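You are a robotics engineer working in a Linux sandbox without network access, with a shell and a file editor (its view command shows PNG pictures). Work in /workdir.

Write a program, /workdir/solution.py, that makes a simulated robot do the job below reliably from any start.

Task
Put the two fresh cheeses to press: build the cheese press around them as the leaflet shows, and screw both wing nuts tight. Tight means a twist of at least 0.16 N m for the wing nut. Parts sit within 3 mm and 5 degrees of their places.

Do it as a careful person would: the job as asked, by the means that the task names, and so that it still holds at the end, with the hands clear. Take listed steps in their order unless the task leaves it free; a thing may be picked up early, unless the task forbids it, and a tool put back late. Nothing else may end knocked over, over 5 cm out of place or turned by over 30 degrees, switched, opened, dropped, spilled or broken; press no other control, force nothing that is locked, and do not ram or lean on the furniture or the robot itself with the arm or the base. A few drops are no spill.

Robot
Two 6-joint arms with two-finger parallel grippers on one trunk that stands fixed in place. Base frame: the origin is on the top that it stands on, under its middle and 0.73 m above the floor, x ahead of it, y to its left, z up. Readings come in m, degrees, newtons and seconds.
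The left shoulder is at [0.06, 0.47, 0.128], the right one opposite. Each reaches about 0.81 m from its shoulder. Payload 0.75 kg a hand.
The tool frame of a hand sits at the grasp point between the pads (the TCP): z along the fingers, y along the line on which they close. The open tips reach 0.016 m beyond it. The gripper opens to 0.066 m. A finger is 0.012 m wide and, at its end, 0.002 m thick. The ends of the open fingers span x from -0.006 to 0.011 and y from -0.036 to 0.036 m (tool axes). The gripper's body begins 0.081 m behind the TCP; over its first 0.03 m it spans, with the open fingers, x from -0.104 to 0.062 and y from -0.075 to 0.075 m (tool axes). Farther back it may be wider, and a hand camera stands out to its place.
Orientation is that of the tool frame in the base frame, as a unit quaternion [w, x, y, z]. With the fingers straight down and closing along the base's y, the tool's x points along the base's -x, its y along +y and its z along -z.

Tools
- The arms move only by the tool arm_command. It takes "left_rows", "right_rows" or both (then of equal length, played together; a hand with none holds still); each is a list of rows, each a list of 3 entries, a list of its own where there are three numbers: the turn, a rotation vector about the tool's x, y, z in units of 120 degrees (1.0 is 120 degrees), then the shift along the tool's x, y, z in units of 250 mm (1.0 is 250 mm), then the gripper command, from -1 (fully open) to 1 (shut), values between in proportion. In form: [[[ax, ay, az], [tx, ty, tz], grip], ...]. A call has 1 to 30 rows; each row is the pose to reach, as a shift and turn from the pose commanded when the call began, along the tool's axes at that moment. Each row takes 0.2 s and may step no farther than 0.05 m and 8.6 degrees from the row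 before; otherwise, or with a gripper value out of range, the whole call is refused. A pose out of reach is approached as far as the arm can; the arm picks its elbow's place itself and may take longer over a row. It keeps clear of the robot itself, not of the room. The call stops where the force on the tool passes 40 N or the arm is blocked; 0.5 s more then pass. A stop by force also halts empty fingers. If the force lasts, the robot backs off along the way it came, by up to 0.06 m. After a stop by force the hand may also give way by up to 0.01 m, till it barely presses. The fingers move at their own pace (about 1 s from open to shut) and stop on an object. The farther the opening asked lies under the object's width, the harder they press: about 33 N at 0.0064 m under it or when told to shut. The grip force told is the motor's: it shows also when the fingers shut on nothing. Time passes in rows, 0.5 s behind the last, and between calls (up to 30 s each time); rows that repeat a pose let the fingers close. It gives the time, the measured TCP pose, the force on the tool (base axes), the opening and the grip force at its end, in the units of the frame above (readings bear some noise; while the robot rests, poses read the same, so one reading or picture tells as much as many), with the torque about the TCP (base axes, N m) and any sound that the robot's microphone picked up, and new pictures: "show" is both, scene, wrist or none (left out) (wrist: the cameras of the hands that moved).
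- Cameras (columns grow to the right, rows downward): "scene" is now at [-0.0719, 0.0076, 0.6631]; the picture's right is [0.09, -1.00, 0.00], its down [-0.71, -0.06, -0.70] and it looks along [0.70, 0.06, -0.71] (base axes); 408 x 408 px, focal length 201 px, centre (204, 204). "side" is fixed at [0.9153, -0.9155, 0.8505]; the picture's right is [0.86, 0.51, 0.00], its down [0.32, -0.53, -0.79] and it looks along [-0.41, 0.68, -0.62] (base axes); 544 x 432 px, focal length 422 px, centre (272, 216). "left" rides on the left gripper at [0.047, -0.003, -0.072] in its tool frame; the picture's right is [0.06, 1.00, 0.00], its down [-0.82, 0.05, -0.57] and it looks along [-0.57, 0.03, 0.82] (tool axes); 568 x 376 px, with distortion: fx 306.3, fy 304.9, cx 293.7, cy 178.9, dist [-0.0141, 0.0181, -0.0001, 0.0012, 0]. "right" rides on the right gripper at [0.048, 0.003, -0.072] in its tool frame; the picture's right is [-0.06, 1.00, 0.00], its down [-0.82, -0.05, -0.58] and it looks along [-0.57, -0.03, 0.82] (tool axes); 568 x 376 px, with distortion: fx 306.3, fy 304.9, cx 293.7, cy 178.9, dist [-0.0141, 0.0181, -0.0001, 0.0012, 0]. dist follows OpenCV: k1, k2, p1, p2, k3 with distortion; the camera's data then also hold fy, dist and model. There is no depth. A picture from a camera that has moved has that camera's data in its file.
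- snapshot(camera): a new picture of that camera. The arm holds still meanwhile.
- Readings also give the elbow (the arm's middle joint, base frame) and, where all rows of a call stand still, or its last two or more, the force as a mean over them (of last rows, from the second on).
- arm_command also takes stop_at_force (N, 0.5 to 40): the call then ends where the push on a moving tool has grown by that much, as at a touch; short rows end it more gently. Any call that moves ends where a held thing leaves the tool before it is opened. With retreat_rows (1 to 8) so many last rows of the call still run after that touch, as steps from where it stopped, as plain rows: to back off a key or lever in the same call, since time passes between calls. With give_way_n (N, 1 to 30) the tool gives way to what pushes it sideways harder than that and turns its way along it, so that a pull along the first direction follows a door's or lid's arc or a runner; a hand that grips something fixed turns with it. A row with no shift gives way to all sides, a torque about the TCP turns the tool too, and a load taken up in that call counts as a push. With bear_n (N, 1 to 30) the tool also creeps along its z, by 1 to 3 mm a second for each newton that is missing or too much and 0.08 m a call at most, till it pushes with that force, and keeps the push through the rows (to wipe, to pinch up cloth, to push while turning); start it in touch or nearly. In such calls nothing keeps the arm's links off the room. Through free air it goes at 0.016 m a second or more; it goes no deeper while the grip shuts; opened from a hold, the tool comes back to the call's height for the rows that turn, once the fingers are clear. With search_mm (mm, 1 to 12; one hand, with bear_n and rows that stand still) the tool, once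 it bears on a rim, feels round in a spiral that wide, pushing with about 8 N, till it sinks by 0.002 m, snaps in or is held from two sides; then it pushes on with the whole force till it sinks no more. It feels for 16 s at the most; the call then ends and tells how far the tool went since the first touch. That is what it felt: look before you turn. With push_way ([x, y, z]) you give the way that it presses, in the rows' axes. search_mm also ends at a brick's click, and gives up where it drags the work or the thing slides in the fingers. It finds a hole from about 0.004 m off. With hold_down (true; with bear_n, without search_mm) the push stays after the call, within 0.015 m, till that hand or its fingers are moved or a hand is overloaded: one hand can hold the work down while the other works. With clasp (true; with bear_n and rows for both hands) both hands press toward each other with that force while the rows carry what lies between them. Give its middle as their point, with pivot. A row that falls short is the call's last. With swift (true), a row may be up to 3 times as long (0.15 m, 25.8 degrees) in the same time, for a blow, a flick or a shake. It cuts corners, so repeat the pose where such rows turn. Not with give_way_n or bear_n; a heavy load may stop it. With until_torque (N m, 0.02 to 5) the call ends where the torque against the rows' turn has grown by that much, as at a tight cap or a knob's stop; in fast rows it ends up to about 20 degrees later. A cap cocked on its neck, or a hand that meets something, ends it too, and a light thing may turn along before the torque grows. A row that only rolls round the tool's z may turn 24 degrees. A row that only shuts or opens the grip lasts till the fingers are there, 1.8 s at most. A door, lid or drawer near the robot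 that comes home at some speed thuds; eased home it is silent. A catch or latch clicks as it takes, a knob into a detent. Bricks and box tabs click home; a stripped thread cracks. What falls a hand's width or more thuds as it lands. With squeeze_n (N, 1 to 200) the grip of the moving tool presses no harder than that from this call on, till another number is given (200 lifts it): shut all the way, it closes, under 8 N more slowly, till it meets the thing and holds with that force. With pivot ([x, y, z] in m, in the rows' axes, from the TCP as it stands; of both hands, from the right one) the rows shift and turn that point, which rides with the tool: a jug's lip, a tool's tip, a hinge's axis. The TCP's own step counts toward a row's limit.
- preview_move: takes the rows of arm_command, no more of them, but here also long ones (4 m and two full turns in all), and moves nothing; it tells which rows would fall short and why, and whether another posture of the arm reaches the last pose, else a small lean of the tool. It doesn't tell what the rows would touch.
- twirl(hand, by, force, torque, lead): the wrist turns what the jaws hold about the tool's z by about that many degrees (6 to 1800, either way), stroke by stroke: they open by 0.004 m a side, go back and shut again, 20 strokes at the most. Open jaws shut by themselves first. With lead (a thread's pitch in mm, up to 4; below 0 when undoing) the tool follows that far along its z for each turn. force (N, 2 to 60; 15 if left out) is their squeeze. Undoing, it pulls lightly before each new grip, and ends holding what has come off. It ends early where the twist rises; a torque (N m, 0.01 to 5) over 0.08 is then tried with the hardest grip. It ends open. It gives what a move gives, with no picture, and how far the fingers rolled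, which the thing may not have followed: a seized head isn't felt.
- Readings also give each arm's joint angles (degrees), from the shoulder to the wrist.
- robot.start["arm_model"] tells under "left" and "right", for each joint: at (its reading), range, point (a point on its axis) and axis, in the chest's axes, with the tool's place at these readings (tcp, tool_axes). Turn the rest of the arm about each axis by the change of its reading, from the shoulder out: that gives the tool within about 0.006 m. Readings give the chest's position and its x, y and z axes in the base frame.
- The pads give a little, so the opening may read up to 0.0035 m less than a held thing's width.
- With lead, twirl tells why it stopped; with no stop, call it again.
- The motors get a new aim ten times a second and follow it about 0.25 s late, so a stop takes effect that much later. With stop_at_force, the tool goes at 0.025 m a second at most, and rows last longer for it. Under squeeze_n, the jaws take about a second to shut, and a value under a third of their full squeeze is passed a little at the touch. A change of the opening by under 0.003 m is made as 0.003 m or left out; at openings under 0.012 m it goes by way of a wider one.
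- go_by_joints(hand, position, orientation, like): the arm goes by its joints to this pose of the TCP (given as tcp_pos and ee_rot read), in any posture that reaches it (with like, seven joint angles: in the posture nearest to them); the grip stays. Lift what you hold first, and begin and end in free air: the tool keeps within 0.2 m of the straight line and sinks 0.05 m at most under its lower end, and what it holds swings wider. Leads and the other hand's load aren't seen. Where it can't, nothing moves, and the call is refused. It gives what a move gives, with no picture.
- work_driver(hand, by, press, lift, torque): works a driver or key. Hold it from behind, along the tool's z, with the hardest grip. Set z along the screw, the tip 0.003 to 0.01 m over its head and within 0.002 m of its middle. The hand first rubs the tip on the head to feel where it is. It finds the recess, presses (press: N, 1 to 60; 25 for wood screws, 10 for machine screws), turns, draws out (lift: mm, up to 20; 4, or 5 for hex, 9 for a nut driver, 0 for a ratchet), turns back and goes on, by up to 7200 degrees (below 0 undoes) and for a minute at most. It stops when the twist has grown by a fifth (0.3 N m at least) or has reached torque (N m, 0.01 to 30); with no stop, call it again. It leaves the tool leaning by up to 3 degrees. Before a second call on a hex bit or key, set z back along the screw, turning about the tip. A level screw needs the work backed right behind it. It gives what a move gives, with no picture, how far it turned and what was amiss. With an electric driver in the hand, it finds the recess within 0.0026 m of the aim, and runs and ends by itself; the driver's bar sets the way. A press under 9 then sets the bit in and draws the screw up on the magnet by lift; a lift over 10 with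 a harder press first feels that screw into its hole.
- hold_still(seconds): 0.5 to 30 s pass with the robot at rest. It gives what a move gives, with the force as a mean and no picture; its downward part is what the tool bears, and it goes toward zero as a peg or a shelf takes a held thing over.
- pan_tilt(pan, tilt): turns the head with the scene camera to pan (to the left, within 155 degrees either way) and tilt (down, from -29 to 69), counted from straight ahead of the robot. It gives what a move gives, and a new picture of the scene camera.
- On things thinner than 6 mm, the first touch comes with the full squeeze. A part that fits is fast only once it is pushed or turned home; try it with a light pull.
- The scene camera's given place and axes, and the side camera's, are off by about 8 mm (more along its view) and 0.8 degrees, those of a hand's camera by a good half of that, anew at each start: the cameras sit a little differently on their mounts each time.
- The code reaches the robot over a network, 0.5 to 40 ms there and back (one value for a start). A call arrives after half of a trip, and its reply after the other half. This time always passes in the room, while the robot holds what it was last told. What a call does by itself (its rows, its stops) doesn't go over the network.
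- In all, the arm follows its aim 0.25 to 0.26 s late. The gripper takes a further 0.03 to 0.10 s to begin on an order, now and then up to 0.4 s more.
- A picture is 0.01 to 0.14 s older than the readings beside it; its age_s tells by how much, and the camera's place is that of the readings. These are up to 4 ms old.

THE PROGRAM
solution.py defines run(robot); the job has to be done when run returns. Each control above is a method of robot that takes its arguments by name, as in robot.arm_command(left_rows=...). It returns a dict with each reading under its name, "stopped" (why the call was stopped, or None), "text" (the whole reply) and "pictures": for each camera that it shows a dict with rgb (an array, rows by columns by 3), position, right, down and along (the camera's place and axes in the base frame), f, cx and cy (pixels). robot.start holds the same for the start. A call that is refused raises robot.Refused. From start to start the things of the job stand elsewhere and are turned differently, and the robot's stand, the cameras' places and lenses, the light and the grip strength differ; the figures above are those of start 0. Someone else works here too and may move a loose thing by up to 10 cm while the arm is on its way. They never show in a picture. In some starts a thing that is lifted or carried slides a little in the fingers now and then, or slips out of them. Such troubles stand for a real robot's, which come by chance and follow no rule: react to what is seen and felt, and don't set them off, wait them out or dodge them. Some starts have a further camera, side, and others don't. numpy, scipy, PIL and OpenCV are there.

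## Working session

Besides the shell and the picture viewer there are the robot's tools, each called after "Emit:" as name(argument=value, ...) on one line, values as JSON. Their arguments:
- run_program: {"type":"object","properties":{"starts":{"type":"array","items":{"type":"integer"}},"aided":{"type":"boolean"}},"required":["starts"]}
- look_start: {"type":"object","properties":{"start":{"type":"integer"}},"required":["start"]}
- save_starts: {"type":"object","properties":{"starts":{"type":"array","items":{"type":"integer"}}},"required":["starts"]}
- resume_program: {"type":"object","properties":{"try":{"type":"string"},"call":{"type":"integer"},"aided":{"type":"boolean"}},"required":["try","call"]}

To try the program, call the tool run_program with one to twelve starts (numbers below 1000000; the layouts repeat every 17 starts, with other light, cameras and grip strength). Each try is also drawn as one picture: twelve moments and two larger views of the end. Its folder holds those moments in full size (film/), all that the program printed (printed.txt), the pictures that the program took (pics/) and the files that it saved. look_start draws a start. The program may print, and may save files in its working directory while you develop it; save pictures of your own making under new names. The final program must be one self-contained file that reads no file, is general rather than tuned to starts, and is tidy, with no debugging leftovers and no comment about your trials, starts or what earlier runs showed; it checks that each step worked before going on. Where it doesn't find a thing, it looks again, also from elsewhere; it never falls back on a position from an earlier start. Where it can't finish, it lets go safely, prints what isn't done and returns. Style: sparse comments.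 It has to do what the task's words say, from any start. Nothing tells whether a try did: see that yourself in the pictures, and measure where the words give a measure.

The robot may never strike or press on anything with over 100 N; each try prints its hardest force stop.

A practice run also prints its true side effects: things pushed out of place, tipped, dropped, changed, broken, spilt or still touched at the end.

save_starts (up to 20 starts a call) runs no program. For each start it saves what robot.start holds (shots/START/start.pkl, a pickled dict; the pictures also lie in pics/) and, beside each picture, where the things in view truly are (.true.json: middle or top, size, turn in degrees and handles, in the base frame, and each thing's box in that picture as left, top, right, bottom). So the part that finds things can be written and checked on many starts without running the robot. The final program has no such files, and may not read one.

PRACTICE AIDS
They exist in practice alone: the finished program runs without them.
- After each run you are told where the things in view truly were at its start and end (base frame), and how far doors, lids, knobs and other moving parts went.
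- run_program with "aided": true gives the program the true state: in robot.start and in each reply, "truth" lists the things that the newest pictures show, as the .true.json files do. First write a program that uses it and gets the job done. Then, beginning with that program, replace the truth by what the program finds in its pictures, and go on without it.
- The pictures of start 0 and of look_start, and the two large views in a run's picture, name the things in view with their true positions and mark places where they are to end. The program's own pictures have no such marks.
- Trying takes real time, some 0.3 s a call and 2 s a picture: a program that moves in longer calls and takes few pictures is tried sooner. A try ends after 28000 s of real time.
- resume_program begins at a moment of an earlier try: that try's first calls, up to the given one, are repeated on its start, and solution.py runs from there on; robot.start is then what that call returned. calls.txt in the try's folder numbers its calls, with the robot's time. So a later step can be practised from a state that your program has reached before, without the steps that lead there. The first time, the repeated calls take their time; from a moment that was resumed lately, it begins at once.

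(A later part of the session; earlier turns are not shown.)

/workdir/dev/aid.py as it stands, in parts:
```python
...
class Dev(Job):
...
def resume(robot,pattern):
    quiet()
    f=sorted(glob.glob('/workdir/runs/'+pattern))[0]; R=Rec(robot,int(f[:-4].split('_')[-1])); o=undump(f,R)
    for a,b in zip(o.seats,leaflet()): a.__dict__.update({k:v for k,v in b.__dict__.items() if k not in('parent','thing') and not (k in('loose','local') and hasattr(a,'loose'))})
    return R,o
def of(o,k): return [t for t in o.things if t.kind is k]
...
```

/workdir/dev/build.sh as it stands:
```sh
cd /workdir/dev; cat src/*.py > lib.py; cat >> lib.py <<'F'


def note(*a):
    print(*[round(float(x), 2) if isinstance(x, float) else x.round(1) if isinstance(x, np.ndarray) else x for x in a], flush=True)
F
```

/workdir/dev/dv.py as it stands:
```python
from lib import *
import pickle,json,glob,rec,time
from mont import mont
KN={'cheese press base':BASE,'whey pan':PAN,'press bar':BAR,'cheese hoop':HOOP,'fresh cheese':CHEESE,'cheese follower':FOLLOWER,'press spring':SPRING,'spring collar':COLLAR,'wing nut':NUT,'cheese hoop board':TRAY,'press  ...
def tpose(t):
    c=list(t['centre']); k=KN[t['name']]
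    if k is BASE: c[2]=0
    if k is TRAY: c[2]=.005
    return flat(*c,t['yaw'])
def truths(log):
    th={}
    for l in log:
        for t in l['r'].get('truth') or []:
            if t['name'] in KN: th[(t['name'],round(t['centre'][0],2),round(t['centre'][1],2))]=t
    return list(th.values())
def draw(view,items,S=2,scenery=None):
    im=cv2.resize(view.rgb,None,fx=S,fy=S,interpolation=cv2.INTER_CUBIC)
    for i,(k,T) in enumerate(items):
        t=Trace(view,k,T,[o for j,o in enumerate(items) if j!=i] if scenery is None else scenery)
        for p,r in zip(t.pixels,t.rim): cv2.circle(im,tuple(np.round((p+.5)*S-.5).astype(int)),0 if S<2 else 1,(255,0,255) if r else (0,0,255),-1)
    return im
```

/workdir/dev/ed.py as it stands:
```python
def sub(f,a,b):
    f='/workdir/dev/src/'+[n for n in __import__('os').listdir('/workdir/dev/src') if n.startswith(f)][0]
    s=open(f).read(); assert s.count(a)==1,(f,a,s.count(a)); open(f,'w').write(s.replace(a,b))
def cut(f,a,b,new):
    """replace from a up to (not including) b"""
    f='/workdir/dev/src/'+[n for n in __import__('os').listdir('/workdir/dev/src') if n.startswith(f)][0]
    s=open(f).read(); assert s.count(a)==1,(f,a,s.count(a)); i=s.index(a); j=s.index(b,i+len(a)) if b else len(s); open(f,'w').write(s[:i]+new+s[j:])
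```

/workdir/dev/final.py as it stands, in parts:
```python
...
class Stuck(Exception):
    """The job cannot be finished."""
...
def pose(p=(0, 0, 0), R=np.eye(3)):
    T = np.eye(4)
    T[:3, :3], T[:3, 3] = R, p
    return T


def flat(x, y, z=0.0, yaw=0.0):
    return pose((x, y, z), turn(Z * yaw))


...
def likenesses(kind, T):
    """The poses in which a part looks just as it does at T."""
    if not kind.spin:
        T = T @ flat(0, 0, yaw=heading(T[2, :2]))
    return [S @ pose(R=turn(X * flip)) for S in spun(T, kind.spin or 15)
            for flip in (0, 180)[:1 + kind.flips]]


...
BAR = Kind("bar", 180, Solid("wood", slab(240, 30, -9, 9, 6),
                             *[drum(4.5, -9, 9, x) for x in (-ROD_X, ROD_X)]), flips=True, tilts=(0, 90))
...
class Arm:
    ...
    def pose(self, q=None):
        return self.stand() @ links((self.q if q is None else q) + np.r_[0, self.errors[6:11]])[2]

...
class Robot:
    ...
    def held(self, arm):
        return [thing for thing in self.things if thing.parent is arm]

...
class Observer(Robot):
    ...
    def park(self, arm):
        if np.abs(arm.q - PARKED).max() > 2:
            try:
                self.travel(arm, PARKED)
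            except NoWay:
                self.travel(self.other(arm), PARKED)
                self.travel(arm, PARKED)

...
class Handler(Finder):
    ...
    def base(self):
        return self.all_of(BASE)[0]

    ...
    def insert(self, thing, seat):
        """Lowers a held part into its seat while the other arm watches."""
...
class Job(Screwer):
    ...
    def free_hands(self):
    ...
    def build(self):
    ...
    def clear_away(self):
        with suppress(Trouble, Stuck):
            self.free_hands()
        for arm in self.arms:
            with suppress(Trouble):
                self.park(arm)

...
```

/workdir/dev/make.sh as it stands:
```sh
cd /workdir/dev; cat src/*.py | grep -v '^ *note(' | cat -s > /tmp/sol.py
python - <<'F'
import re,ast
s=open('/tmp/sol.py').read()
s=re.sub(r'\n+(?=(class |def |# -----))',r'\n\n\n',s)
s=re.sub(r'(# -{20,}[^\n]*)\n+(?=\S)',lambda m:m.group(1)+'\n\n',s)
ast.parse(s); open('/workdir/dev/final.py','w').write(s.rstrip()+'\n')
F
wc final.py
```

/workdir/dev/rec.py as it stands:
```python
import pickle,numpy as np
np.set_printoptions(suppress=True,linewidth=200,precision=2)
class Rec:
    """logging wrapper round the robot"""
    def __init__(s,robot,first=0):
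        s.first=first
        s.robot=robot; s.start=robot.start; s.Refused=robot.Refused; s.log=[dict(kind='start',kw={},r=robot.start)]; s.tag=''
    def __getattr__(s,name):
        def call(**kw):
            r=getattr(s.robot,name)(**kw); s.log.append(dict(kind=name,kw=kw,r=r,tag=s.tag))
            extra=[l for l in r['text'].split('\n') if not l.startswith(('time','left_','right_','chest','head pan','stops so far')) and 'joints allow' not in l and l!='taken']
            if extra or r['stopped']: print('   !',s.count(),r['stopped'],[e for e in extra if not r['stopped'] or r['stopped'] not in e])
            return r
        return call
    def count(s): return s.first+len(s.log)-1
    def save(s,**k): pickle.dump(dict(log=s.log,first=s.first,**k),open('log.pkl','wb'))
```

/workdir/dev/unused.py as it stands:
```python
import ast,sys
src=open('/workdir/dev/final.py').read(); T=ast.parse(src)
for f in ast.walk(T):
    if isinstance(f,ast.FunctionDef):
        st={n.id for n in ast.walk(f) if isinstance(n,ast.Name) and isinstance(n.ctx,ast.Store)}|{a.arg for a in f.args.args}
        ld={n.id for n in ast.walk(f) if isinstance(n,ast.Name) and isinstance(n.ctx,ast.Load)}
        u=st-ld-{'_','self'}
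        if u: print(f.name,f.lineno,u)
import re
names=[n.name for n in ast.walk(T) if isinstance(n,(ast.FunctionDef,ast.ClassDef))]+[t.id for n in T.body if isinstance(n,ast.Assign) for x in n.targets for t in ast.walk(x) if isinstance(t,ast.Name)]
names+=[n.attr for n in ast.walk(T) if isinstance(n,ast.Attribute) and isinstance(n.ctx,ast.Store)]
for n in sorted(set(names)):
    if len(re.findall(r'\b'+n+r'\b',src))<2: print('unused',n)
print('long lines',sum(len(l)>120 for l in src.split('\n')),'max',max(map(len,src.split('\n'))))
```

```bash
cd /workdir/dev; export OMP_NUM_THREADS=1 OPENBLAS_NUM_THREADS=1; python - <<'F'
from ed import sub
sub('l_job','''        with suppress(Trouble, Stuck):
            self.free_hands()
        for arm in self.arms:
            with suppress(Trouble):
                self.park(arm)''','''        for _ in range(3):
            with suppress(Trouble, Stuck):
                self.free_hands()
                break
        for arm in self.arms:
            with suppress(Trouble):
                self.park(arm)''')
F
bash build.sh; bash make.sh; python unused.py; awk 'length>120' final.py; cat > ../solution.py <<'F'
import sys; sys.path.insert(0,'/workdir/dev')
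from aid import *
def run(robot):
    R,o=resume(robot,'067_start189/state_8_241.pkl')
    bar=of(o,BAR)[0]; bar.local=bar.local@pose(X*0.055)
    def enter(*a): raise Stuck('forced')
    o.enter=enter
    o.rests=lambda thing,seat:[likenesses(thing.kind,flat(.6,.45,.009))]
    try: o.build()
    except Stuck as e: print('stuck',e)
    o.clear_away(); print([t.kind.name for a in o.arms for t in o.held(a)])
    del o.enter,o.rests
F
```

```text
  2309  14259 113771 final.py
long lines 0 max 120
```

Emit:
resume_program(try="067_start189", call=241, aided=true)

```text
start 189: the program crashed; ended at 638 s after 0 calls; force stops 0; side effects: none; picture: runs/073_start189/film.png
truly, at the start (base frame, m): cheese press base middle [0.438, -0.075, 0.08], turned 152.0 degrees; whey pan middle [0.381, -0.461, 0.019], turned 37.0 degrees; press bar middle [0.468, -0.271, 0.019], turned -173.0 degrees; cheese hoop middle [0.636, 0.146, 0.03], turned -47.0 degrees; fresh cheese middle [0.458, 0.164, 0.025], turned -54.0 degrees; cheese follower middle [0.404, 0.264, 0.028], turned 169.0 degrees; press spring middle [0.591, -0.482, 0.01], turned -175.0 degrees; spring collar middle [0.569, -0.377, 0.015], turned 95.0 degrees; cheese hoop middle [0.602, 0.257, 0.034], turned -129.0 degrees; fresh cheese middle [0.483, 0.289, 0.025], turned 161.0 degrees; cheese follower middle [0.426, 0.368, 0.028], turned 107.0 degrees; press spring middle [0.522, -0.431, 0.025], turned 95.0 degrees; spring collar middle [0.517, -0.382, 0.015], turned 95.0 degrees; wing nut middle [0.565, -0.325, 0.021], turned 95.0 degrees; wing nut middle [0.377, -0.333, 0.018], turned -47.0 degrees; leaflet middle [0.169, -0.1, 0.133], turned 92.0 degrees
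truly, at the end (base frame, m): cheese press base middle [0.357, -0.018, 0.08], turned 89.0 degrees; whey pan middle [0.356, -0.018, 0.027], turned -91.0 degrees; press bar middle [0.468, -0.271, 0.019], turned -173.0 degrees; cheese hoop middle [0.355, -0.058, 0.046], turned -118.0 degrees; fresh cheese middle [0.355, -0.056, 0.041], turned 15.0 degrees; cheese follower middle [0.356, -0.057, 0.074], turned 178.0 degrees; press spring middle [0.591, -0.482, 0.01], turned -175.0 degrees; spring collar middle [0.569, -0.377, 0.015], turned 95.0 degrees; cheese hoop middle [0.358, 0.021, 0.046], turned -118.0 degrees; fresh cheese middle [0.357, 0.022, 0.041], turned 172.0 degrees; cheese follower middle [0.358, 0.021, 0.074], turned 176.0 degrees; press spring middle [0.522, -0.431, 0.025], turned 95.0 degrees; spring collar middle [0.517, -0.382, 0.015], turned 95.0 degrees; wing nut middle [0.565, -0.325, 0.021], turned 95.0 degrees; wing nut middle [0.379, -0.335, 0.018], turned -47.0 degrees; leaflet middle [0.169, -0.1, 0.133], turned 92.0 degrees
Traceback (most recent call last):
  File "solution.py", line 9, in run
    try: o.build()
         ~~~~~~~^^
  File "/workdir/dev/lib.py", line 2316, in build
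    self.advance(self.pending()[0])
    ~~~~~~~~~~~~^^^^^^^^^^^^^^^^^^^
  File "/workdir/dev/aid.py", line 29, in advance
    n=s.controls.count(); i=s.seats.index(seat); dump(s,f'state_{i}_{n}.pkl'); t=time.time(); c=time.process_time()
                                                 ~~~~^^^^^^^^^^^^^^^^^^^^^^^^
  File "/workdir/dev/aid.py", line 12, in dump
    with open(name,'wb') as f: Pk(f).dump(o)
                               ~~~~~~~~~~^^^
AttributeError: Can't get local object 'run.<locals>.enter'
```

```bash
cd /workdir/dev; cp final.py ../solution.py; d=$(ls -dt ../runs/*189* | head -1); echo $d; cut -c1-150 $d/notes.txt | head -50
```

```text
../runs/073_start189
```

```bash
cd /workdir/dev; cat > ../solution.py <<'F'
import sys; sys.path.insert(0,'/workdir/dev')
from aid import *
def run(robot):
    R,o=resume(robot,'067_start189/state_8_241.pkl')
    bar=of(o,BAR)[0]; bar.local=bar.local@pose(X*0.055)
    def enter(*a): raise Stuck('forced')
    Dev.enter=enter
    Dev.rests=lambda s,thing,seat:[likenesses(thing.kind,flat(.6,.45,.009))]
    try: o.build()
    except Stuck as e: print('stuck',e)
    o.clear_away(); print([t.kind.name for a in o.arms for t in o.held(a)])
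F
```

```text
(no output)
```

Emit:
resume_program(try="067_start189", call=241, aided=true)

```text
start 189: the program ran to its end; ended at 727 s after 28 calls; force stops 0; side effects: none; picture: runs/074_start189/film.png
truly, at the start (base frame, m): cheese press base middle [0.438, -0.075, 0.08], turned 152.0 degrees; whey pan middle [0.381, -0.461, 0.019], turned 37.0 degrees; press bar middle [0.468, -0.271, 0.019], turned -173.0 degrees; cheese hoop middle [0.636, 0.146, 0.03], turned -47.0 degrees; fresh cheese middle [0.458, 0.164, 0.025], turned -54.0 degrees; cheese follower middle [0.404, 0.264, 0.028], turned 169.0 degrees; press spring middle [0.591, -0.482, 0.01], turned -175.0 degrees; spring collar middle [0.569, -0.377, 0.015], turned 95.0 degrees; cheese hoop middle [0.602, 0.257, 0.034], turned -129.0 degrees; fresh cheese middle [0.483, 0.289, 0.025], turned 161.0 degrees; cheese follower middle [0.426, 0.368, 0.028], turned 107.0 degrees; press spring middle [0.522, -0.431, 0.025], turned 95.0 degrees; spring collar middle [0.517, -0.382, 0.015], turned 95.0 degrees; wing nut middle [0.565, -0.325, 0.021], turned 95.0 degrees; wing nut middle [0.377, -0.333, 0.018], turned -47.0 degrees; leaflet middle [0.169, -0.1, 0.133], turned 92.0 degrees
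truly, at the end (base frame, m): cheese press base middle [0.357, -0.018, 0.08], turned 89.0 degrees; whey pan middle [0.356, -0.018, 0.027], turned -91.0 degrees; press bar middle [0.468, -0.27, 0.019], turned -173.0 degrees; cheese hoop middle [0.355, -0.058, 0.046], turned -118.0 degrees; cheese follower middle [0.356, -0.057, 0.074], turned 178.0 degrees; press spring middle [0.591, -0.482, 0.01], turned -175.0 degrees; spring collar middle [0.569, -0.377, 0.015], turned 95.0 degrees; cheese hoop middle [0.358, 0.021, 0.046], turned -118.0 degrees; cheese follower middle [0.358, 0.021, 0.074], turned 176.0 degrees; press spring middle [0.522, -0.431, 0.025], turned 95.0 degrees; spring collar middle [0.517, -0.382, 0.015], turned 95.0 degrees; wing nut middle [0.565, -0.325, 0.021], turned 95.0 degrees; wing nut middle [0.379, -0.335, 0.018], turned -47.0 degrees; press bar board middle [0.446, -0.348, 0.009], turned 95.0 degrees; cheese hoop board middle [0.484, 0.263, 0.005], turned 93.0 degrees; leaflet middle [0.169, -0.1, 0.133], turned 92.0 degrees
```

```bash
cd /workdir/dev; cp final.py ../solution.py; d=$(ls -dt ../runs/*189* | head -1); echo $d; cut -c1-150 $d/notes.txt | head -50
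```

```text
../runs/074_start189
== 8 bar call 241
      ends bar 0.17 0.98 0.7 -54.06 1
      SLID bar [-53.6  -7.4  -0.5  -0.8   0.    0. ]
   inspect 0.98 1
   direct 0.81 right
      ends bar 0.19 0.99 0.6 0.17 1
   approach 0.99 [-0.4  0.4  0.5  0.1  0.1 -0.1]
      ends bar 0.03 0.99 0.61 -0.24 1
   approach 0.99 [-0.3  0.4  0.5  0.1  0.2 -0.1]
   width 29.5
      ends bar 0.0 0.94 0.43 50.01 1
   hold 0.93 1
   picked [-0.  -0.1  0.  -0.2  0.  -0.1]
      ends bar 0.0 0.77 0.42 -9.85 1
   hold 0.76 1
      base [93.4 18.4]
stuck forced
      ends bar 0.0 0.94 0.43 49.97 1
   hold 0.93 1
      ends bar 0.16 0.97 0.61 0.2 2
   set down 0.99 [ 470.6 -269.8   19.1] [ 1.2  0.5 -0.6  0.   0.5  0.1]
[]
```

```bash
cd /workdir/dev; cmp final.py ../solution.py && echo same; diff final_071.py final.py; grep -n "note(\|truth\|open(" ../solution.py | head
```

```text
same
435c435
<         self.grip = None
---
>         self.grip = self.picked_at = None
1138a1139,1149
>     def find_ends(self, views, thing):
>         """The long edges of a part fit wherever it lies along them, so that whole line is tried."""
>         def apart_from(fit, T):
>             return norm((fit.pose - T)[:3, 3]) > 8 * MM
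>         fits = [Fit(views, thing.kind, thing.pose() @ pose(X * along * MM), doubt(4, 1, 1, 1), self.scenery(thing))
>                 for along in range(-100, 101, 10)]
>         best = max(fits, key=Fit.score)
>         lead = best.score() - max(fit.score() for fit in fits if apart_from(fit, best.pose))
>         if lead > 0.06 and min(best.merit, best.share) > LEAST and apart_from(best, thing.pose()):
>             self.put(thing, thing.parent, best.pose, doubt(2, 1, 1.5, 1.5))
> 
1148a1160,1161
>         if thing.kind in (BAR, PAN):
>             self.find_ends(views, thing)
1707c1720
<         thing.faint = False
---
>         thing.faint, arm.picked_at = False, arm.pose()
1852c1865
<         be stood upright, be gripped at all, or just lie."""
---
>         be stood upright, be gripped at all, or just lie; else it goes back to where it came from."""
1867c1880,1881
<         raise Trouble(f"the {thing.kind.name} cannot be put down as it is held")
---
>         back = thing.parent.picked_at @ thing.local
>         return shifted(back, Z * max((thing.kind.footing(thing.lay) - thing.kind.footing(back))[2], 0))
2273,2274c2287,2290
<         with suppress(Trouble, Stuck):
<             self.free_hands()
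---
>         for _ in range(3):
>             with suppress(Trouble, Stuck):
>                 self.free_hands()
>                 break
```

Emit:
run_program(starts=[215,216,217,218,219,220,221,222,223,224])

```text
start 215: the program ran to its end; ended at 1694 s after 746 calls; force stops 0; side effects: none; picture: runs/075_start215/film.png
truly, at the start (base frame, m): cheese press base middle [0.494, -0.031, 0.08], turned 174.0 degrees; whey pan middle [0.47, -0.395, 0.019], turned -180.0 degrees; press bar middle [0.521, -0.238, 0.019], turned -17.0 degrees; cheese hoop middle [0.646, 0.196, 0.034], turned 128.0 degrees; fresh cheese middle [0.516, 0.207, 0.025], turned 137.0 degrees; cheese follower middle [0.44, 0.153, 0.028], turned 167.0 degrees; press spring middle [0.639, -0.314, 0.025], turned -145.0 degrees; spring collar middle [0.616, -0.484, 0.005], turned -43.0 degrees; cheese hoop middle [0.626, 0.35, 0.034], turned -5.0 degrees; fresh cheese middle [0.399, 0.35, 0.025], turned -180.0 degrees; cheese follower middle [0.355, 0.273, 0.024], turned -1.0 degrees; press spring middle [0.465, -0.495, 0.009], turned 0.0 degrees; spring collar middle [0.39, -0.316, 0.015], turned 119.0 degrees; wing nut middle [0.626, -0.397, 0.018], turned 135.0 degrees; wing nut middle [0.593, -0.338, 0.021], turned 90.0 degrees; leaflet middle [0.179, -0.071, 0.133], turned 90.0 degrees
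truly, at the end (base frame, m): cheese press base middle [0.358, -0.034, 0.08], turned 87.0 degrees; whey pan middle [0.358, -0.034, 0.027], turned 87.0 degrees; press bar middle [0.357, -0.033, 0.101], turned 87.0 degrees; cheese hoop middle [0.355, -0.074, 0.046], turned 81.0 degrees; fresh cheese middle [0.356, -0.074, 0.041], turned -180.0 degrees; cheese follower middle [0.355, -0.074, 0.074], turned -155.0 degrees; press spring middle [0.362, 0.069, 0.125], turned -152.0 degrees; spring collar middle [0.353, -0.136, 0.145], turned -126.0 degrees; cheese hoop middle [0.359, 0.005, 0.046], turned 11.0 degrees; fresh cheese middle [0.357, 0.005, 0.041], turned -56.0 degrees; cheese follower middle [0.359, 0.006, 0.074], turned 157.0 degrees; press spring middle [0.352, -0.136, 0.125], turned -91.0 degrees; spring collar middle [0.362, 0.068, 0.145], turned 96.0 degrees; wing nut middle [0.353, -0.136, 0.162], turned 31.0 degrees; wing nut middle [0.362, 0.068, 0.162], turned 113.0 degrees; press bar board middle [0.525, -0.35, 0.009], turned 90.0 degrees
The press is built and both wing nuts are tight.

start 216: the program ran to its end; ended at 1672 s after 716 calls; force stops 0; side effects: none; picture: runs/075_start216/film.png
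truly, at the start (base frame, m): cheese press base middle [0.434, 0.032, 0.08], turned -149.0 degrees; whey pan middle [0.352, -0.407, 0.019], turned -91.0 degrees; press bar middle [0.444, -0.232, 0.019], turned 1.0 degrees; cheese hoop middle [0.573, 0.25, 0.034], turned 90.0 degrees; fresh cheese middle [0.468, 0.212, 0.025], turned -51.0 degrees; cheese follower middle [0.371, 0.22, 0.028], turned -13.0 degrees; press spring middle [0.537, -0.409, 0.025], turned -94.0 degrees; spring collar middle [0.596, -0.339, 0.015], turned 96.0 degrees; cheese hoop middle [0.609, 0.346, 0.034], turned -136.0 degrees; fresh cheese middle [0.304, 0.381, 0.02], turned -8.0 degrees; cheese follower middle [0.411, 0.379, 0.028], turned 175.0 degrees; press spring middle [0.473, -0.427, 0.025], turned 99.0 degrees; spring collar middle [0.589, -0.404, 0.015], turned -175.0 degrees; wing nut middle [0.605, -0.24, 0.018], turned 15.0 degrees; wing nut middle [0.434, -0.13, 0.008], turned -123.0 degrees; leaflet middle [0.16, -0.051, 0.133], turned 89.0 degrees
truly, at the end (base frame, m): cheese press base middle [0.359, -0.008, 0.08], turned -93.0 degrees; whey pan middle [0.359, -0.008, 0.027], turned -93.0 degrees; press bar middle [0.36, -0.007, 0.101], turned 87.0 degrees; cheese hoop middle [0.358, -0.048, 0.046], turned 150.0 degrees; fresh cheese middle [0.357, -0.048, 0.041], turned -112.0 degrees; cheese follower middle [0.357, -0.047, 0.074], turned 127.0 degrees; press spring middle [0.354, -0.109, 0.125], turned -154.0 degrees; spring collar middle [0.366, 0.094, 0.145], turned 70.0 degrees; cheese hoop middle [0.362, 0.032, 0.046], turned -85.0 degrees; fresh cheese middle [0.361, 0.032, 0.041], turned 77.0 degrees; cheese follower middle [0.363, 0.031, 0.074], turned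 -103.0 degrees; press spring middle [0.363, 0.094, 0.125], turned 97.0 degrees; spring collar middle [0.354, -0.109, 0.145], turned 163.0 degrees; wing nut middle [0.365, 0.094, 0.162], turned 126.0 degrees; wing nut middle [0.353, -0.109, 0.162], turned 50.0 degrees; press bar board middle [0.472, -0.312, 0.009], turned 96.0 degrees
The press is built and both wing nuts are tight.

start 217: the program ran to its end; ended at 1618 s after 695 calls; force stops 0; side effects: none; picture: runs/075_start217/film.png
truly, at the start (base frame, m): cheese press base middle [0.459, -0.055, 0.08], turned 92.0 degrees; whey pan middle [0.466, -0.405, 0.019], turned -180.0 degrees; press bar middle [0.441, -0.31, 0.019], turned 10.0 degrees; cheese hoop middle [0.399, 0.185, 0.034], turned 42.0 degrees; fresh cheese middle [0.498, 0.116, 0.022], turned -167.0 degrees; cheese follower middle [0.564, 0.225, 0.028], turned -175.0 degrees; press spring middle [0.623, -0.325, 0.025], turned -105.0 degrees; spring collar middle [0.602, -0.485, 0.012], turned -132.0 degrees; cheese hoop middle [0.633, 0.315, 0.034], turned 167.0 degrees; fresh cheese middle [0.532, 0.354, 0.025], turned 22.0 degrees; cheese follower middle [0.377, 0.284, 0.024], turned -57.0 degrees; press spring middle [0.419, -0.474, 0.025], turned 10.0 degrees; spring collar middle [0.615, -0.394, 0.015], turned 3.0 degrees; wing nut middle [0.659, -0.401, 0.018], turned -64.0 degrees; wing nut middle [0.42, -0.227, 0.008], turned 136.0 degrees; leaflet middle [0.212, 0.044, 0.133], turned 93.0 degrees
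truly, at the end (base frame, m): cheese press base middle [0.394, -0.01, 0.08], turned 93.0 degrees; whey pan middle [0.394, -0.009, 0.027], turned 93.0 degrees; press bar middle [0.393, -0.01, 0.101], turned -87.0 degrees; cheese hoop middle [0.397, -0.05, 0.046], turned 84.0 degrees; fresh cheese middle [0.398, -0.051, 0.041], turned 161.0 degrees; cheese follower middle [0.396, -0.05, 0.074], turned -151.0 degrees; press spring middle [0.39, 0.092, 0.125], turned 0.0 degrees; spring collar middle [0.398, -0.112, 0.145], turned -66.0 degrees; cheese hoop middle [0.392, 0.03, 0.046], turned 125.0 degrees; fresh cheese middle [0.393, 0.029, 0.041], turned -106.0 degrees; cheese follower middle [0.392, 0.029, 0.074], turned 123.0 degrees; press spring middle [0.398, -0.111, 0.125], turned -85.0 degrees; spring collar middle [0.388, 0.091, 0.145], turned 92.0 degrees; wing nut middle [0.399, -0.112, 0.162], turned -164.0 degrees; wing nut middle [0.388, 0.092, 0.162], turned 59.0 degrees; press bar board middle [0.521, -0.36, 0.009], turned 90.0 degrees
The press is built and both wing nuts are tight.

start 218: the program ran to its end; ended at 1538 s after 666 calls; force stops 0; side effects: none; picture: runs/075_start218/film.png
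truly, at the start (base frame, m): cheese press base middle [0.492, 0.06, 0.08], turned 27.0 degrees; whey pan middle [0.47, -0.295, 0.019], turned 180.0 degrees; press bar middle [0.445, -0.137, 0.019], turned 161.0 degrees; cheese hoop middle [0.62, 0.287, 0.034], turned 86.0 degrees; fresh cheese middle [0.517, 0.314, 0.025], turned -71.0 degrees; cheese follower middle [0.413, 0.332, 0.028], turned -108.0 degrees; press spring middle [0.645, -0.34, 0.025], turned 90.0 degrees; spring collar middle [0.528, -0.378, 0.011], turned -134.0 degrees; cheese hoop middle [0.679, 0.399, 0.034], turned -24.0 degrees; fresh cheese middle [0.508, 0.46, 0.025], turned -73.0 degrees; cheese follower middle [0.374, 0.425, 0.026], turned 116.0 degrees; press spring middle [0.603, -0.315, 0.025], turned -125.0 degrees; spring collar middle [0.416, -0.377, 0.011], turned 167.0 degrees; wing nut middle [0.593, -0.378, 0.009], turned -111.0 degrees; wing nut middle [0.597, -0.218, 0.018], turned -4.0 degrees; leaflet middle [0.192, 0.106, 0.133], turned 87.0 degrees
truly, at the end (base frame, m): cheese press base middle [0.373, 0.06, 0.08], turned 83.0 degrees; whey pan middle [0.374, 0.06, 0.027], turned -97.0 degrees; press bar middle [0.373, 0.059, 0.101], turned 83.0 degrees; cheese hoop middle [0.369, 0.02, 0.046], turned 88.0 degrees; fresh cheese middle [0.369, 0.019, 0.041], turned -114.0 degrees; cheese follower middle [0.369, 0.021, 0.074], turned -15.0 degrees; press spring middle [0.362, -0.041, 0.125], turned 117.0 degrees; spring collar middle [0.361, -0.042, 0.145], turned 28.0 degrees; cheese hoop middle [0.379, 0.099, 0.046], turned 28.0 degrees; fresh cheese middle [0.377, 0.099, 0.041], turned 143.0 degrees; cheese follower middle [0.379, 0.098, 0.074], turned -152.0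 degrees; press spring middle [0.386, 0.161, 0.125], turned -131.0 degrees; spring collar middle [0.385, 0.16, 0.145], turned -38.0 degrees; wing nut middle [0.361, -0.042, 0.162], turned 63.0 degrees; wing nut middle [0.385, 0.161, 0.162], turned -151.0 degrees; cheese hoop board middle [0.526, 0.344, 0.005], turned 86.0 degrees
The press is built and both wing nuts are tight.

start 219: the program ran to its end; ended at 1781 s after 766 calls; force stops 0; side effects: none; picture: runs/075_start219/film.png
truly, at the start (base frame, m): cheese press base middle [0.459, -0.057, 0.08], turned 111.0 degrees; whey pan middle [0.43, -0.395, 0.019], turned -163.0 degrees; press bar middle [0.511, -0.286, 0.019], turned -175.0 degrees; cheese hoop middle [0.696, 0.148, 0.03], turned 73.0 degrees; fresh cheese middle [0.504, 0.182, 0.025], turned 84.0 degrees; cheese follower middle [0.415, 0.134, 0.028], turned -27.0 degrees; press spring middle [0.645, -0.445, 0.025], turned 95.0 degrees; spring collar middle [0.641, -0.395, 0.015], turned 95.0 degrees; cheese hoop middle [0.699, 0.348, 0.03], turned -56.0 degrees; fresh cheese middle [0.515, 0.359, 0.025], turned -137.0 degrees; cheese follower middle [0.432, 0.33, 0.028], turned -155.0 degrees; press spring middle [0.516, -0.478, 0.025], turned 84.0 degrees; spring collar middle [0.556, -0.425, 0.015], turned 159.0 degrees; wing nut middle [0.562, -0.482, 0.018], turned 38.0 degrees; wing nut middle [0.584, -0.348, 0.021], turned 95.0 degrees; leaflet middle [0.199, -0.052, 0.133], turned 89.0 degrees
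truly, at the end (base frame, m): cheese press base middle [0.382, -0.029, 0.08], turned 88.0 degrees; whey pan middle [0.382, -0.03, 0.027], turned 88.0 degrees; press bar middle [0.382, -0.029, 0.101], turned -92.0 degrees; cheese hoop middle [0.381, -0.07, 0.046], turned -62.0 degrees; fresh cheese middle [0.381, -0.069, 0.041], turned -5.0 degrees; cheese follower middle [0.381, -0.07, 0.074], turned -52.0 degrees; press spring middle [0.38, -0.13, 0.125], turned 47.0 degrees; spring collar middle [0.379, -0.132, 0.145], turned 98.0 degrees; cheese hoop middle [0.384, 0.009, 0.046], turned 34.0 degrees; fresh cheese middle [0.384, 0.009, 0.041], turned -128.0 degrees; cheese follower middle [0.384, 0.009, 0.074], turned -70.0 degrees; press spring middle [0.384, 0.071, 0.125], turned 58.0 degrees; spring collar middle [0.386, 0.072, 0.145], turned -164.0 degrees; wing nut middle [0.378, -0.131, 0.162], turned -28.0 degrees; wing nut middle [0.385, 0.072, 0.162], turned 118.0 degrees; press bar board middle [0.517, -0.367, 0.009], turned 95.0 degrees
The press is built and both wing nuts are tight.

start 220: the program ran to its end; ended at 2599 s after 887 calls; force stops 0; side effects: none; picture: runs/075_start220/film.png
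truly, at the start (base frame, m): cheese press base middle [0.484, 0.079, 0.08], turned 5.0 degrees; whey pan middle [0.462, -0.39, 0.017], turned 108.0 degrees; press bar middle [0.525, -0.17, 0.019], turned -180.0 degrees; cheese hoop middle [0.62, 0.486, 0.03], turned -73.0 degrees; fresh cheese middle [0.501, 0.253, 0.025], turned -131.0 degrees; cheese follower middle [0.419, 0.329, 0.028], turned -154.0 degrees; press spring middle [0.598, -0.401, 0.01], turned -2.0 degrees; spring collar middle [0.645, -0.29, 0.015], turned 90.0 degrees; cheese hoop middle [0.59, 0.389, 0.034], turned -178.0 degrees; fresh cheese middle [0.502, 0.443, 0.025], turned 86.0 degrees; cheese follower middle [0.401, 0.455, 0.028], turned 97.0 degrees; press spring middle [0.582, -0.298, 0.025], turned -113.0 degrees; spring collar middle [0.655, -0.357, 0.015], turned -124.0 degrees; wing nut middle [0.667, -0.25, 0.017], turned 171.0 degrees; wing nut middle [0.533, -0.217, 0.018], turned 173.0 degrees; cheese hoop board middle [0.515, 0.348, 0.005], turned 86.0 degrees
truly, at the end (base frame, m): cheese press base middle [0.428, 0.008, 0.08], turned 70.0 degrees; whey pan middle [0.428, 0.008, 0.027], turned -110.0 degrees; press bar middle [0.428, 0.008, 0.101], turned -110.0 degrees; cheese hoop middle [0.442, 0.045, 0.046], turned -106.0 degrees; fresh cheese middle [0.413, -0.03, 0.041], turned 171.0 degrees; cheese follower middle [0.415, -0.029, 0.074], turned -73.0 degrees; press spring middle [0.393, -0.088, 0.125], turned 130.0 degrees; spring collar middle [0.463, 0.104, 0.145], turned 70.0 degrees; cheese hoop middle [0.414, -0.029, 0.046], turned 165.0 degrees; fresh cheese middle [0.442, 0.045, 0.041], turned -35.0 degrees; cheese follower middle [0.441, 0.045,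 0.074], turned -150.0 degrees; press spring middle [0.464, 0.104, 0.125], turned -148.0 degrees; spring collar middle [0.394, -0.088, 0.145], turned -95.0 degrees; wing nut middle [0.394, -0.088, 0.162], turned 47.0 degrees; wing nut middle [0.463, 0.105, 0.162], turned 177.0 degrees; cheese hoop board middle [0.515, 0.348, 0.005], turned 86.0 degrees
The press is built and both wing nuts are tight.

start 221: the program ran to its end; ended at 1701 s after 743 calls; force stops 0; side effects: none; picture: runs/075_start221/film.png
truly, at the start (base frame, m): cheese press base middle [0.473, 0.076, 0.08], turned 9.0 degrees; whey pan middle [0.465, -0.286, 0.019], turned 179.0 degrees; press bar middle [0.438, -0.101, 0.016], turned 163.0 degrees; cheese hoop middle [0.674, 0.23, 0.03], turned 153.0 degrees; fresh cheese middle [0.555, 0.247, 0.025], turned -55.0 degrees; cheese follower middle [0.453, 0.292, 0.028], turned 30.0 degrees; press spring middle [0.599, -0.348, 0.025], turned -118.0 degrees; spring collar middle [0.506, -0.368, 0.012], turned 7.0 degrees; cheese hoop middle [0.69, 0.403, 0.03], turned 1.0 degrees; fresh cheese middle [0.495, 0.443, 0.025], turned -135.0 degrees; cheese follower middle [0.385, 0.393, 0.028], turned -63.0 degrees; press spring middle [0.646, -0.379, 0.015], turned -113.0 degrees; spring collar middle [0.588, -0.284, 0.015], turned 89.0 degrees; wing nut middle [0.634, -0.264, 0.018], turned -90.0 degrees; wing nut middle [0.506, -0.205, 0.018], turned -13.0 degrees; leaflet middle [0.18, 0.088, 0.133], turned 91.0 degrees
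truly, at the end (base frame, m): cheese press base middle [0.376, 0.08, 0.08], turned 78.0 degrees; whey pan middle [0.376, 0.081, 0.027], turned -102.0 degrees; press bar middle [0.375, 0.08, 0.101], turned 78.0 degrees; cheese hoop middle [0.369, 0.041, 0.046], turned 12.0 degrees; fresh cheese middle [0.371, 0.041, 0.041], turned -147.0 degrees; cheese follower middle [0.369, 0.04, 0.074], turned -98.0 degrees; press spring middle [0.395, 0.18, 0.125], turned -165.0 degrees; spring collar middle [0.354, -0.019, 0.145], turned 116.0 degrees; cheese hoop middle [0.385, 0.12, 0.046], turned 22.0 degrees; fresh cheese middle [0.385, 0.118, 0.041], turned 71.0 degrees; cheese follower middle [0.386, 0.119, 0.074], turned 138.0 degrees; press spring middle [0.355, -0.02, 0.125], turned -61.0 degrees; spring collar middle [0.396, 0.18, 0.145], turned 113.0 degrees; wing nut middle [0.355, -0.02, 0.162], turned 70.0 degrees; wing nut middle [0.396, 0.18, 0.162], turned -169.0 degrees; cheese hoop board middle [0.516, 0.342, 0.005], turned 88.0 degrees
The press is built and both wing nuts are tight.

start 222: the program ran to its end; ended at 1755 s after 757 calls; force stops 0; side effects: none; picture: runs/075_start222/film.png
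truly, at the start (base frame, m): cheese press base middle [0.459, 0.063, 0.08], turned -169.0 degrees; whey pan middle [0.399, -0.274, 0.019], turned -89.0 degrees; press bar middle [0.47, -0.118, 0.015], turned -1.0 degrees; cheese hoop middle [0.619, 0.286, 0.034], turned 82.0 degrees; fresh cheese middle [0.524, 0.218, 0.022], turned -153.0 degrees; cheese follower middle [0.41, 0.353, 0.028], turned -148.0 degrees; press spring middle [0.487, -0.272, 0.025], turned -177.0 degrees; spring collar middle [0.629, -0.183, 0.015], turned -177.0 degrees; cheese hoop middle [0.633, 0.385, 0.034], turned 82.0 degrees; fresh cheese middle [0.536, 0.4, 0.025], turned 82.0 degrees; cheese follower middle [0.44, 0.444, 0.028], turned -56.0 degrees; press spring middle [0.612, -0.329, 0.025], turned -91.0 degrees; spring collar middle [0.537, -0.378, 0.011], turned 122.0 degrees; wing nut middle [0.541, -0.279, 0.018], turned -178.0 degrees; wing nut middle [0.529, -0.211, 0.018], turned -128.0 degrees; leaflet middle [0.189, 0.146, 0.133], turned 85.0 degrees
truly, at the end (base frame, m): cheese press base middle [0.366, 0.051, 0.08], turned -92.0 degrees; whey pan middle [0.366, 0.051, 0.027], turned -92.0 degrees; press bar middle [0.366, 0.052, 0.101], turned -93.0 degrees; cheese hoop middle [0.365, 0.012, 0.046], turned 68.0 degrees; fresh cheese middle [0.365, 0.011, 0.041], turned -167.0 degrees; cheese follower middle [0.366, 0.012, 0.074], turned -32.0 degrees; press spring middle [0.37, 0.152, 0.125], turned 179.0 degrees; spring collar middle [0.37, 0.153, 0.145], turned -160.0 degrees; cheese hoop middle [0.369, 0.091, 0.046], turned 36.0 degrees; fresh cheese middle [0.37, 0.09, 0.041], turned -74.0 degrees; cheese follower middle [0.369, 0.091, 0.074], turned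 11.0 degrees; press spring middle [0.363, -0.05, 0.125], turned -53.0 degrees; spring collar middle [0.362, -0.05, 0.145], turned -144.0 degrees; wing nut middle [0.362, -0.051, 0.162], turned -11.0 degrees; wing nut middle [0.37, 0.153, 0.162], turned 127.0 degrees; cheese hoop board middle [0.529, 0.35, 0.005], turned 82.0 degrees
The press is built and both wing nuts are tight.

start 223: the program ran to its end; ended at 1487 s after 657 calls; force stops 0; side effects: none; picture: runs/075_start223/film.png
truly, at the start (base frame, m): cheese press base middle [0.438, -0.075, 0.08], turned 152.0 degrees; whey pan middle [0.38, -0.461, 0.019], turned 37.0 degrees; press bar middle [0.467, -0.271, 0.019], turned -173.0 degrees; cheese hoop middle [0.636, 0.146, 0.03], turned -47.0 degrees; fresh cheese middle [0.458, 0.164, 0.025], turned -54.0 degrees; cheese follower middle [0.404, 0.264, 0.028], turned 169.0 degrees; press spring middle [0.591, -0.482, 0.01], turned -175.0 degrees; spring collar middle [0.569, -0.377, 0.015], turned 95.0 degrees; cheese hoop middle [0.603, 0.256, 0.034], turned -129.0 degrees; fresh cheese middle [0.483, 0.289, 0.025], turned 161.0 degrees; cheese follower middle [0.426, 0.367, 0.028], turned 107.0 degrees; press spring middle [0.521, -0.432, 0.025], turned 95.0 degrees; spring collar middle [0.517, -0.382, 0.015], turned 95.0 degrees; wing nut middle [0.564, -0.326, 0.021], turned 95.0 degrees; wing nut middle [0.377, -0.333, 0.018], turned -47.0 degrees; leaflet middle [0.169, -0.1, 0.133], turned 92.0 degrees
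truly, at the end (base frame, m): cheese press base middle [0.357, -0.021, 0.08], turned 87.0 degrees; whey pan middle [0.356, -0.022, 0.027], turned 87.0 degrees; press bar middle [0.357, -0.021, 0.101], turned -93.0 degrees; cheese hoop middle [0.355, -0.061, 0.046], turned -118.0 degrees; fresh cheese middle [0.355, -0.061, 0.041], turned -116.0 degrees; cheese follower middle [0.355, -0.06, 0.074], turned 78.0 degrees; press spring middle [0.353, -0.122, 0.125], turned -139.0 degrees; spring collar middle [0.351, -0.123, 0.145], turned 108.0 degrees; cheese hoop middle [0.359, 0.018, 0.046], turned -124.0 degrees; fresh cheese middle [0.358, 0.018, 0.041], turned 32.0 degrees; cheese follower middle [0.359, 0.017, 0.074], turned 169.0 degrees; press spring middle [0.363, 0.079, 0.125], turned -153.0 degrees; spring collar middle [0.363, 0.08, 0.145], turned -154.0 degrees; wing nut middle [0.351, -0.123, 0.162], turned 154.0 degrees; wing nut middle [0.363, 0.081, 0.162], turned 125.0 degrees; press bar board middle [0.446, -0.347, 0.009], turned 95.0 degrees
The press is built and both wing nuts are tight.

start 224: the program ran to its end; ended at 1616 s after 707 calls; force stops 0; side effects: none; picture: runs/075_start224/film.png
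truly, at the start (base frame, m): cheese press base middle [0.469, 0.004, 0.08], turned 172.0 degrees; whey pan middle [0.387, -0.334, 0.019], turned 144.0 degrees; press bar middle [0.562, -0.151, 0.019], turned -2.0 degrees; cheese hoop middle [0.623, 0.3, 0.034], turned 90.0 degrees; fresh cheese middle [0.598, 0.177, 0.015], turned -7.0 degrees; cheese follower middle [0.448, 0.249, 0.028], turned -34.0 degrees; press spring middle [0.518, -0.383, 0.015], turned 43.0 degrees; spring collar middle [0.591, -0.361, 0.015], turned -179.0 degrees; cheese hoop middle [0.359, 0.461, 0.029], turned -168.0 degrees; fresh cheese middle [0.617, 0.411, 0.025], turned 16.0 degrees; cheese follower middle [0.401, 0.368, 0.028], turned -175.0 degrees; press spring middle [0.567, -0.318, 0.025], turned -125.0 degrees; spring collar middle [0.634, -0.353, 0.015], turned 89.0 degrees; wing nut middle [0.648, -0.237, 0.021], turned 91.0 degrees; wing nut middle [0.516, -0.219, 0.018], turned 2.0 degrees; leaflet middle [0.201, 0.048, 0.133], turned 93.0 degrees
truly, at the end (base frame, m): cheese press base middle [0.392, 0.024, 0.08], turned 89.0 degrees; whey pan middle [0.391, 0.024, 0.027], turned 89.0 degrees; press bar middle [0.392, 0.024, 0.101], turned 89.0 degrees; cheese hoop middle [0.39, -0.016, 0.046], turned 95.0 degrees; fresh cheese middle [0.389, -0.016, 0.041], turned -71.0 degrees; cheese follower middle [0.39, -0.016, 0.074], turned -102.0 degrees; press spring middle [0.391, -0.08, 0.125], turned 68.0 degrees; spring collar middle [0.394, 0.126, 0.145], turned -167.0 degrees; cheese hoop middle [0.392, 0.064, 0.046], turned -139.0 degrees; fresh cheese middle [0.393, 0.064, 0.041], turned -81.0 degrees; cheese follower middle [0.393, 0.064, 0.074], turned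 -137.0 degrees; press spring middle [0.392, 0.124, 0.125], turned -124.0 degrees; spring collar middle [0.391, -0.078, 0.145], turned 121.0 degrees; wing nut middle [0.39, -0.078, 0.162], turned 109.0 degrees; wing nut middle [0.394, 0.126, 0.162], turned -162.0 degrees; cheese hoop board middle [0.525, 0.35, 0.005], turned 90.0 degrees
The press is built and both wing nuts are tight.
```

```bash
cd /workdir/dev; cmp final.py ../solution.py && cmp ../solution.py ../runs/075_start215/solution.py && echo "solution = tried file"; cat > t115.py <<'F'
import numpy as np
# base(x,y,yaw), pan, bar, hoops, cheeses, followers, springs, collars, nuts (mm), from the run's true end state
E={215:((358,-34,87),(358,-34),(357,-33),[(355,-74),(359,5)],[(356,-74),(357,5)],[(355,-74),(359,6)],[(362,69),(352,-136)],[(353,-136),(362,68)],[(353,-136),(362,68)]),
216:((359,-8,-93),(359,-8),(360,-7),[(358,-48),(362,32)],[(357,-48),(361,32)],[(357,-47),(363,31)],[(354,-109),(363,94)],[(366,94),(354,-109)],[(365,94),(353,-109)]),
217:((394,-10,93),(394,-9),(393,-10),[(397,-50),(392,30)],[(398,-51),(393,29)],[(396,-50),(392,29)],[(390,92),(398,-111)],[(398,-112),(388,91)],[(399,-112),(388,92)]),
218:((373,60,83),(374,60),(373,59),[(369,20),(379,99)],[(369,19),(377,99)],[(369,21),(379,98)],[(362,-41),(386,161)],[(361,-42),(385,160)],[(361,-42),(385,161)]),
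219:((382,-29,88),(382,-30),(382,-29),[(381,-70),(384,9)],[(381,-69),(384,9)],[(381,-70),(384,9)],[(380,-130),(384,71)],[(379,-132),(386,72)],[(378,-131),(385,72)]),
220:((428,8,70),(428,8),(428,8),[(442,45),(414,-29)],[(413,-30),(442,45)],[(415,-29),(441,45)],[(393,-88),(464,104)],[(463,104),(394,-88)],[(394,-88),(463,105)]),
221:((376,80,78),(376,81),(375,80),[(369,41),(385,120)],[(371,41),(385,118)],[(369,40),(386,119)],[(395,180),(355,-20)],[(354,-19),(396,180)],[(355,-20),(396,180)]),
222:((366,51,-92),(366,51),(366,52),[(365,12),(369,91)],[(365,11),(370,90)],[(366,12),(369,91)],[(370,152),(363,-50)],[(370,153),(362,-50)],[(362,-51),(370,153)]),
223:((357,-21,87),(356,-22),(357,-21),[(355,-61),(359,18)],[(355,-61),(358,18)],[(355,-60),(359,17)],[(353,-122),(363,79)],[(351,-123),(363,80)],[(351,-123),(363,81)]),
224:((392,24,89),(391,24),(392,24),[(390,-16),(392,64)],[(389,-16),(393,64)],[(390,-16),(393,64)],[(391,-80),(392,124)],[(394,126),(391,-78)],[(390,-78),(394,126)])}
n=lambda a,b:np.hypot(*np.subtract(a,b))
for s,(b,pan,bar,H,C,F,S,K,N) in E.items():
    u=np.array([np.cos(np.radians(b[2])),np.sin(np.radians(b[2]))]); c=np.array(b[:2])
    off=lambda P,Q:max(min(n(p,q) for q in Q) for p in P)
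    discs=[pan+k*39.5*u for k in(-1,1)]; rods=[np.mean([K[i],N[np.argmin([n(K[i],q) for q in N])]],0) for i in(0,1)]; R=[c+k*102*u for k in(-1,1)]
    print(s,'pan %.1f bar %.1f hoop %.1f cheese %.1f follower %.1f spring %.1f collar %.1f nut %.1f'%(n(pan,c),n(bar,c),off(H,discs),off(C,H),off(F,H),off(S,R),off(K,R),off(N,R)))
F
python t115.py; for s in $(seq 215 224); do echo "$s: $(grep go_by ../runs/075_start$s/calls.txt | awk 'NR>2{printf "%s@%d ", $1,$2}')"; done; head -3 ../runs/075_start220/calls.txt
```

```text
solution = tried file
215 pan 0.0 bar 1.4 hoop 1.2 cheese 2.0 follower 1.0 spring 1.8 collar 1.3 nut 1.3
216 pan 0.0 bar 1.4 hoop 1.2 cheese 1.0 follower 1.4 spring 1.3 collar 1.7 nut 1.1
217 pan 1.0 bar 1.0 hoop 1.8 cheese 1.4 follower 1.0 spring 1.6 collar 1.3 nut 0.7
218 pan 1.0 bar 1.0 hoop 0.8 cheese 2.0 follower 1.0 spring 1.5 collar 1.3 nut 0.9
219 pan 1.0 bar 0.0 hoop 0.8 cheese 1.0 follower 0.0 spring 2.5 collar 1.2 nut 1.1
220 pan 0.0 bar 0.0 hoop 0.5 cheese 1.4 follower 1.0 spring 1.1 collar 0.9 nut 1.2
221 pan 1.0 bar 1.0 hoop 1.8 cheese 2.0 follower 1.4 spring 2.2 collar 1.2 nut 1.2
222 pan 0.0 bar 1.0 hoop 1.7 cheese 1.4 follower 1.0 spring 1.1 collar 1.0 nut 0.4
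223 pan 1.4 bar 0.0 hoop 1.2 cheese 1.0 follower 1.0 spring 2.0 collar 1.1 nut 0.7
224 pan 1.0 bar 0.0 hoop 0.6 cheese 1.0 follower 1.0 spring 2.7 collar 0.8 nut 0.2
215: 68@239 73@247 544@1325 549@1332 743@1688 745@1690 
216: 105@334 107@338 713@1666 715@1668 
217: 259@707 264@715 386@1026 391@1035 692@1611 694@1613 
218: 663@1531 665@1533 
219: 89@285 94@293 331@914 336@922 763@1775 765@1777 
220: 527@1274 532@1281 536@1291 538@1295 585@1367 587@1372 592@1384 594@1388 614@1546 619@1554 672@1970 677@1979 698@2206 700@2210 748@2325 753@2333 884@2592 886@2595 
221: 149@444 151@450 740@1694 742@1697 
222: 374@1004 377@1009 754@1748 756@1750 
223: 654@1481 656@1483 
224: 101@327 103@332 341@941 344@946 704@1609 706@1612 
1 0.9 s go_by_joints
2 1.8 s go_by_joints
3 4.5 s arm_command
```

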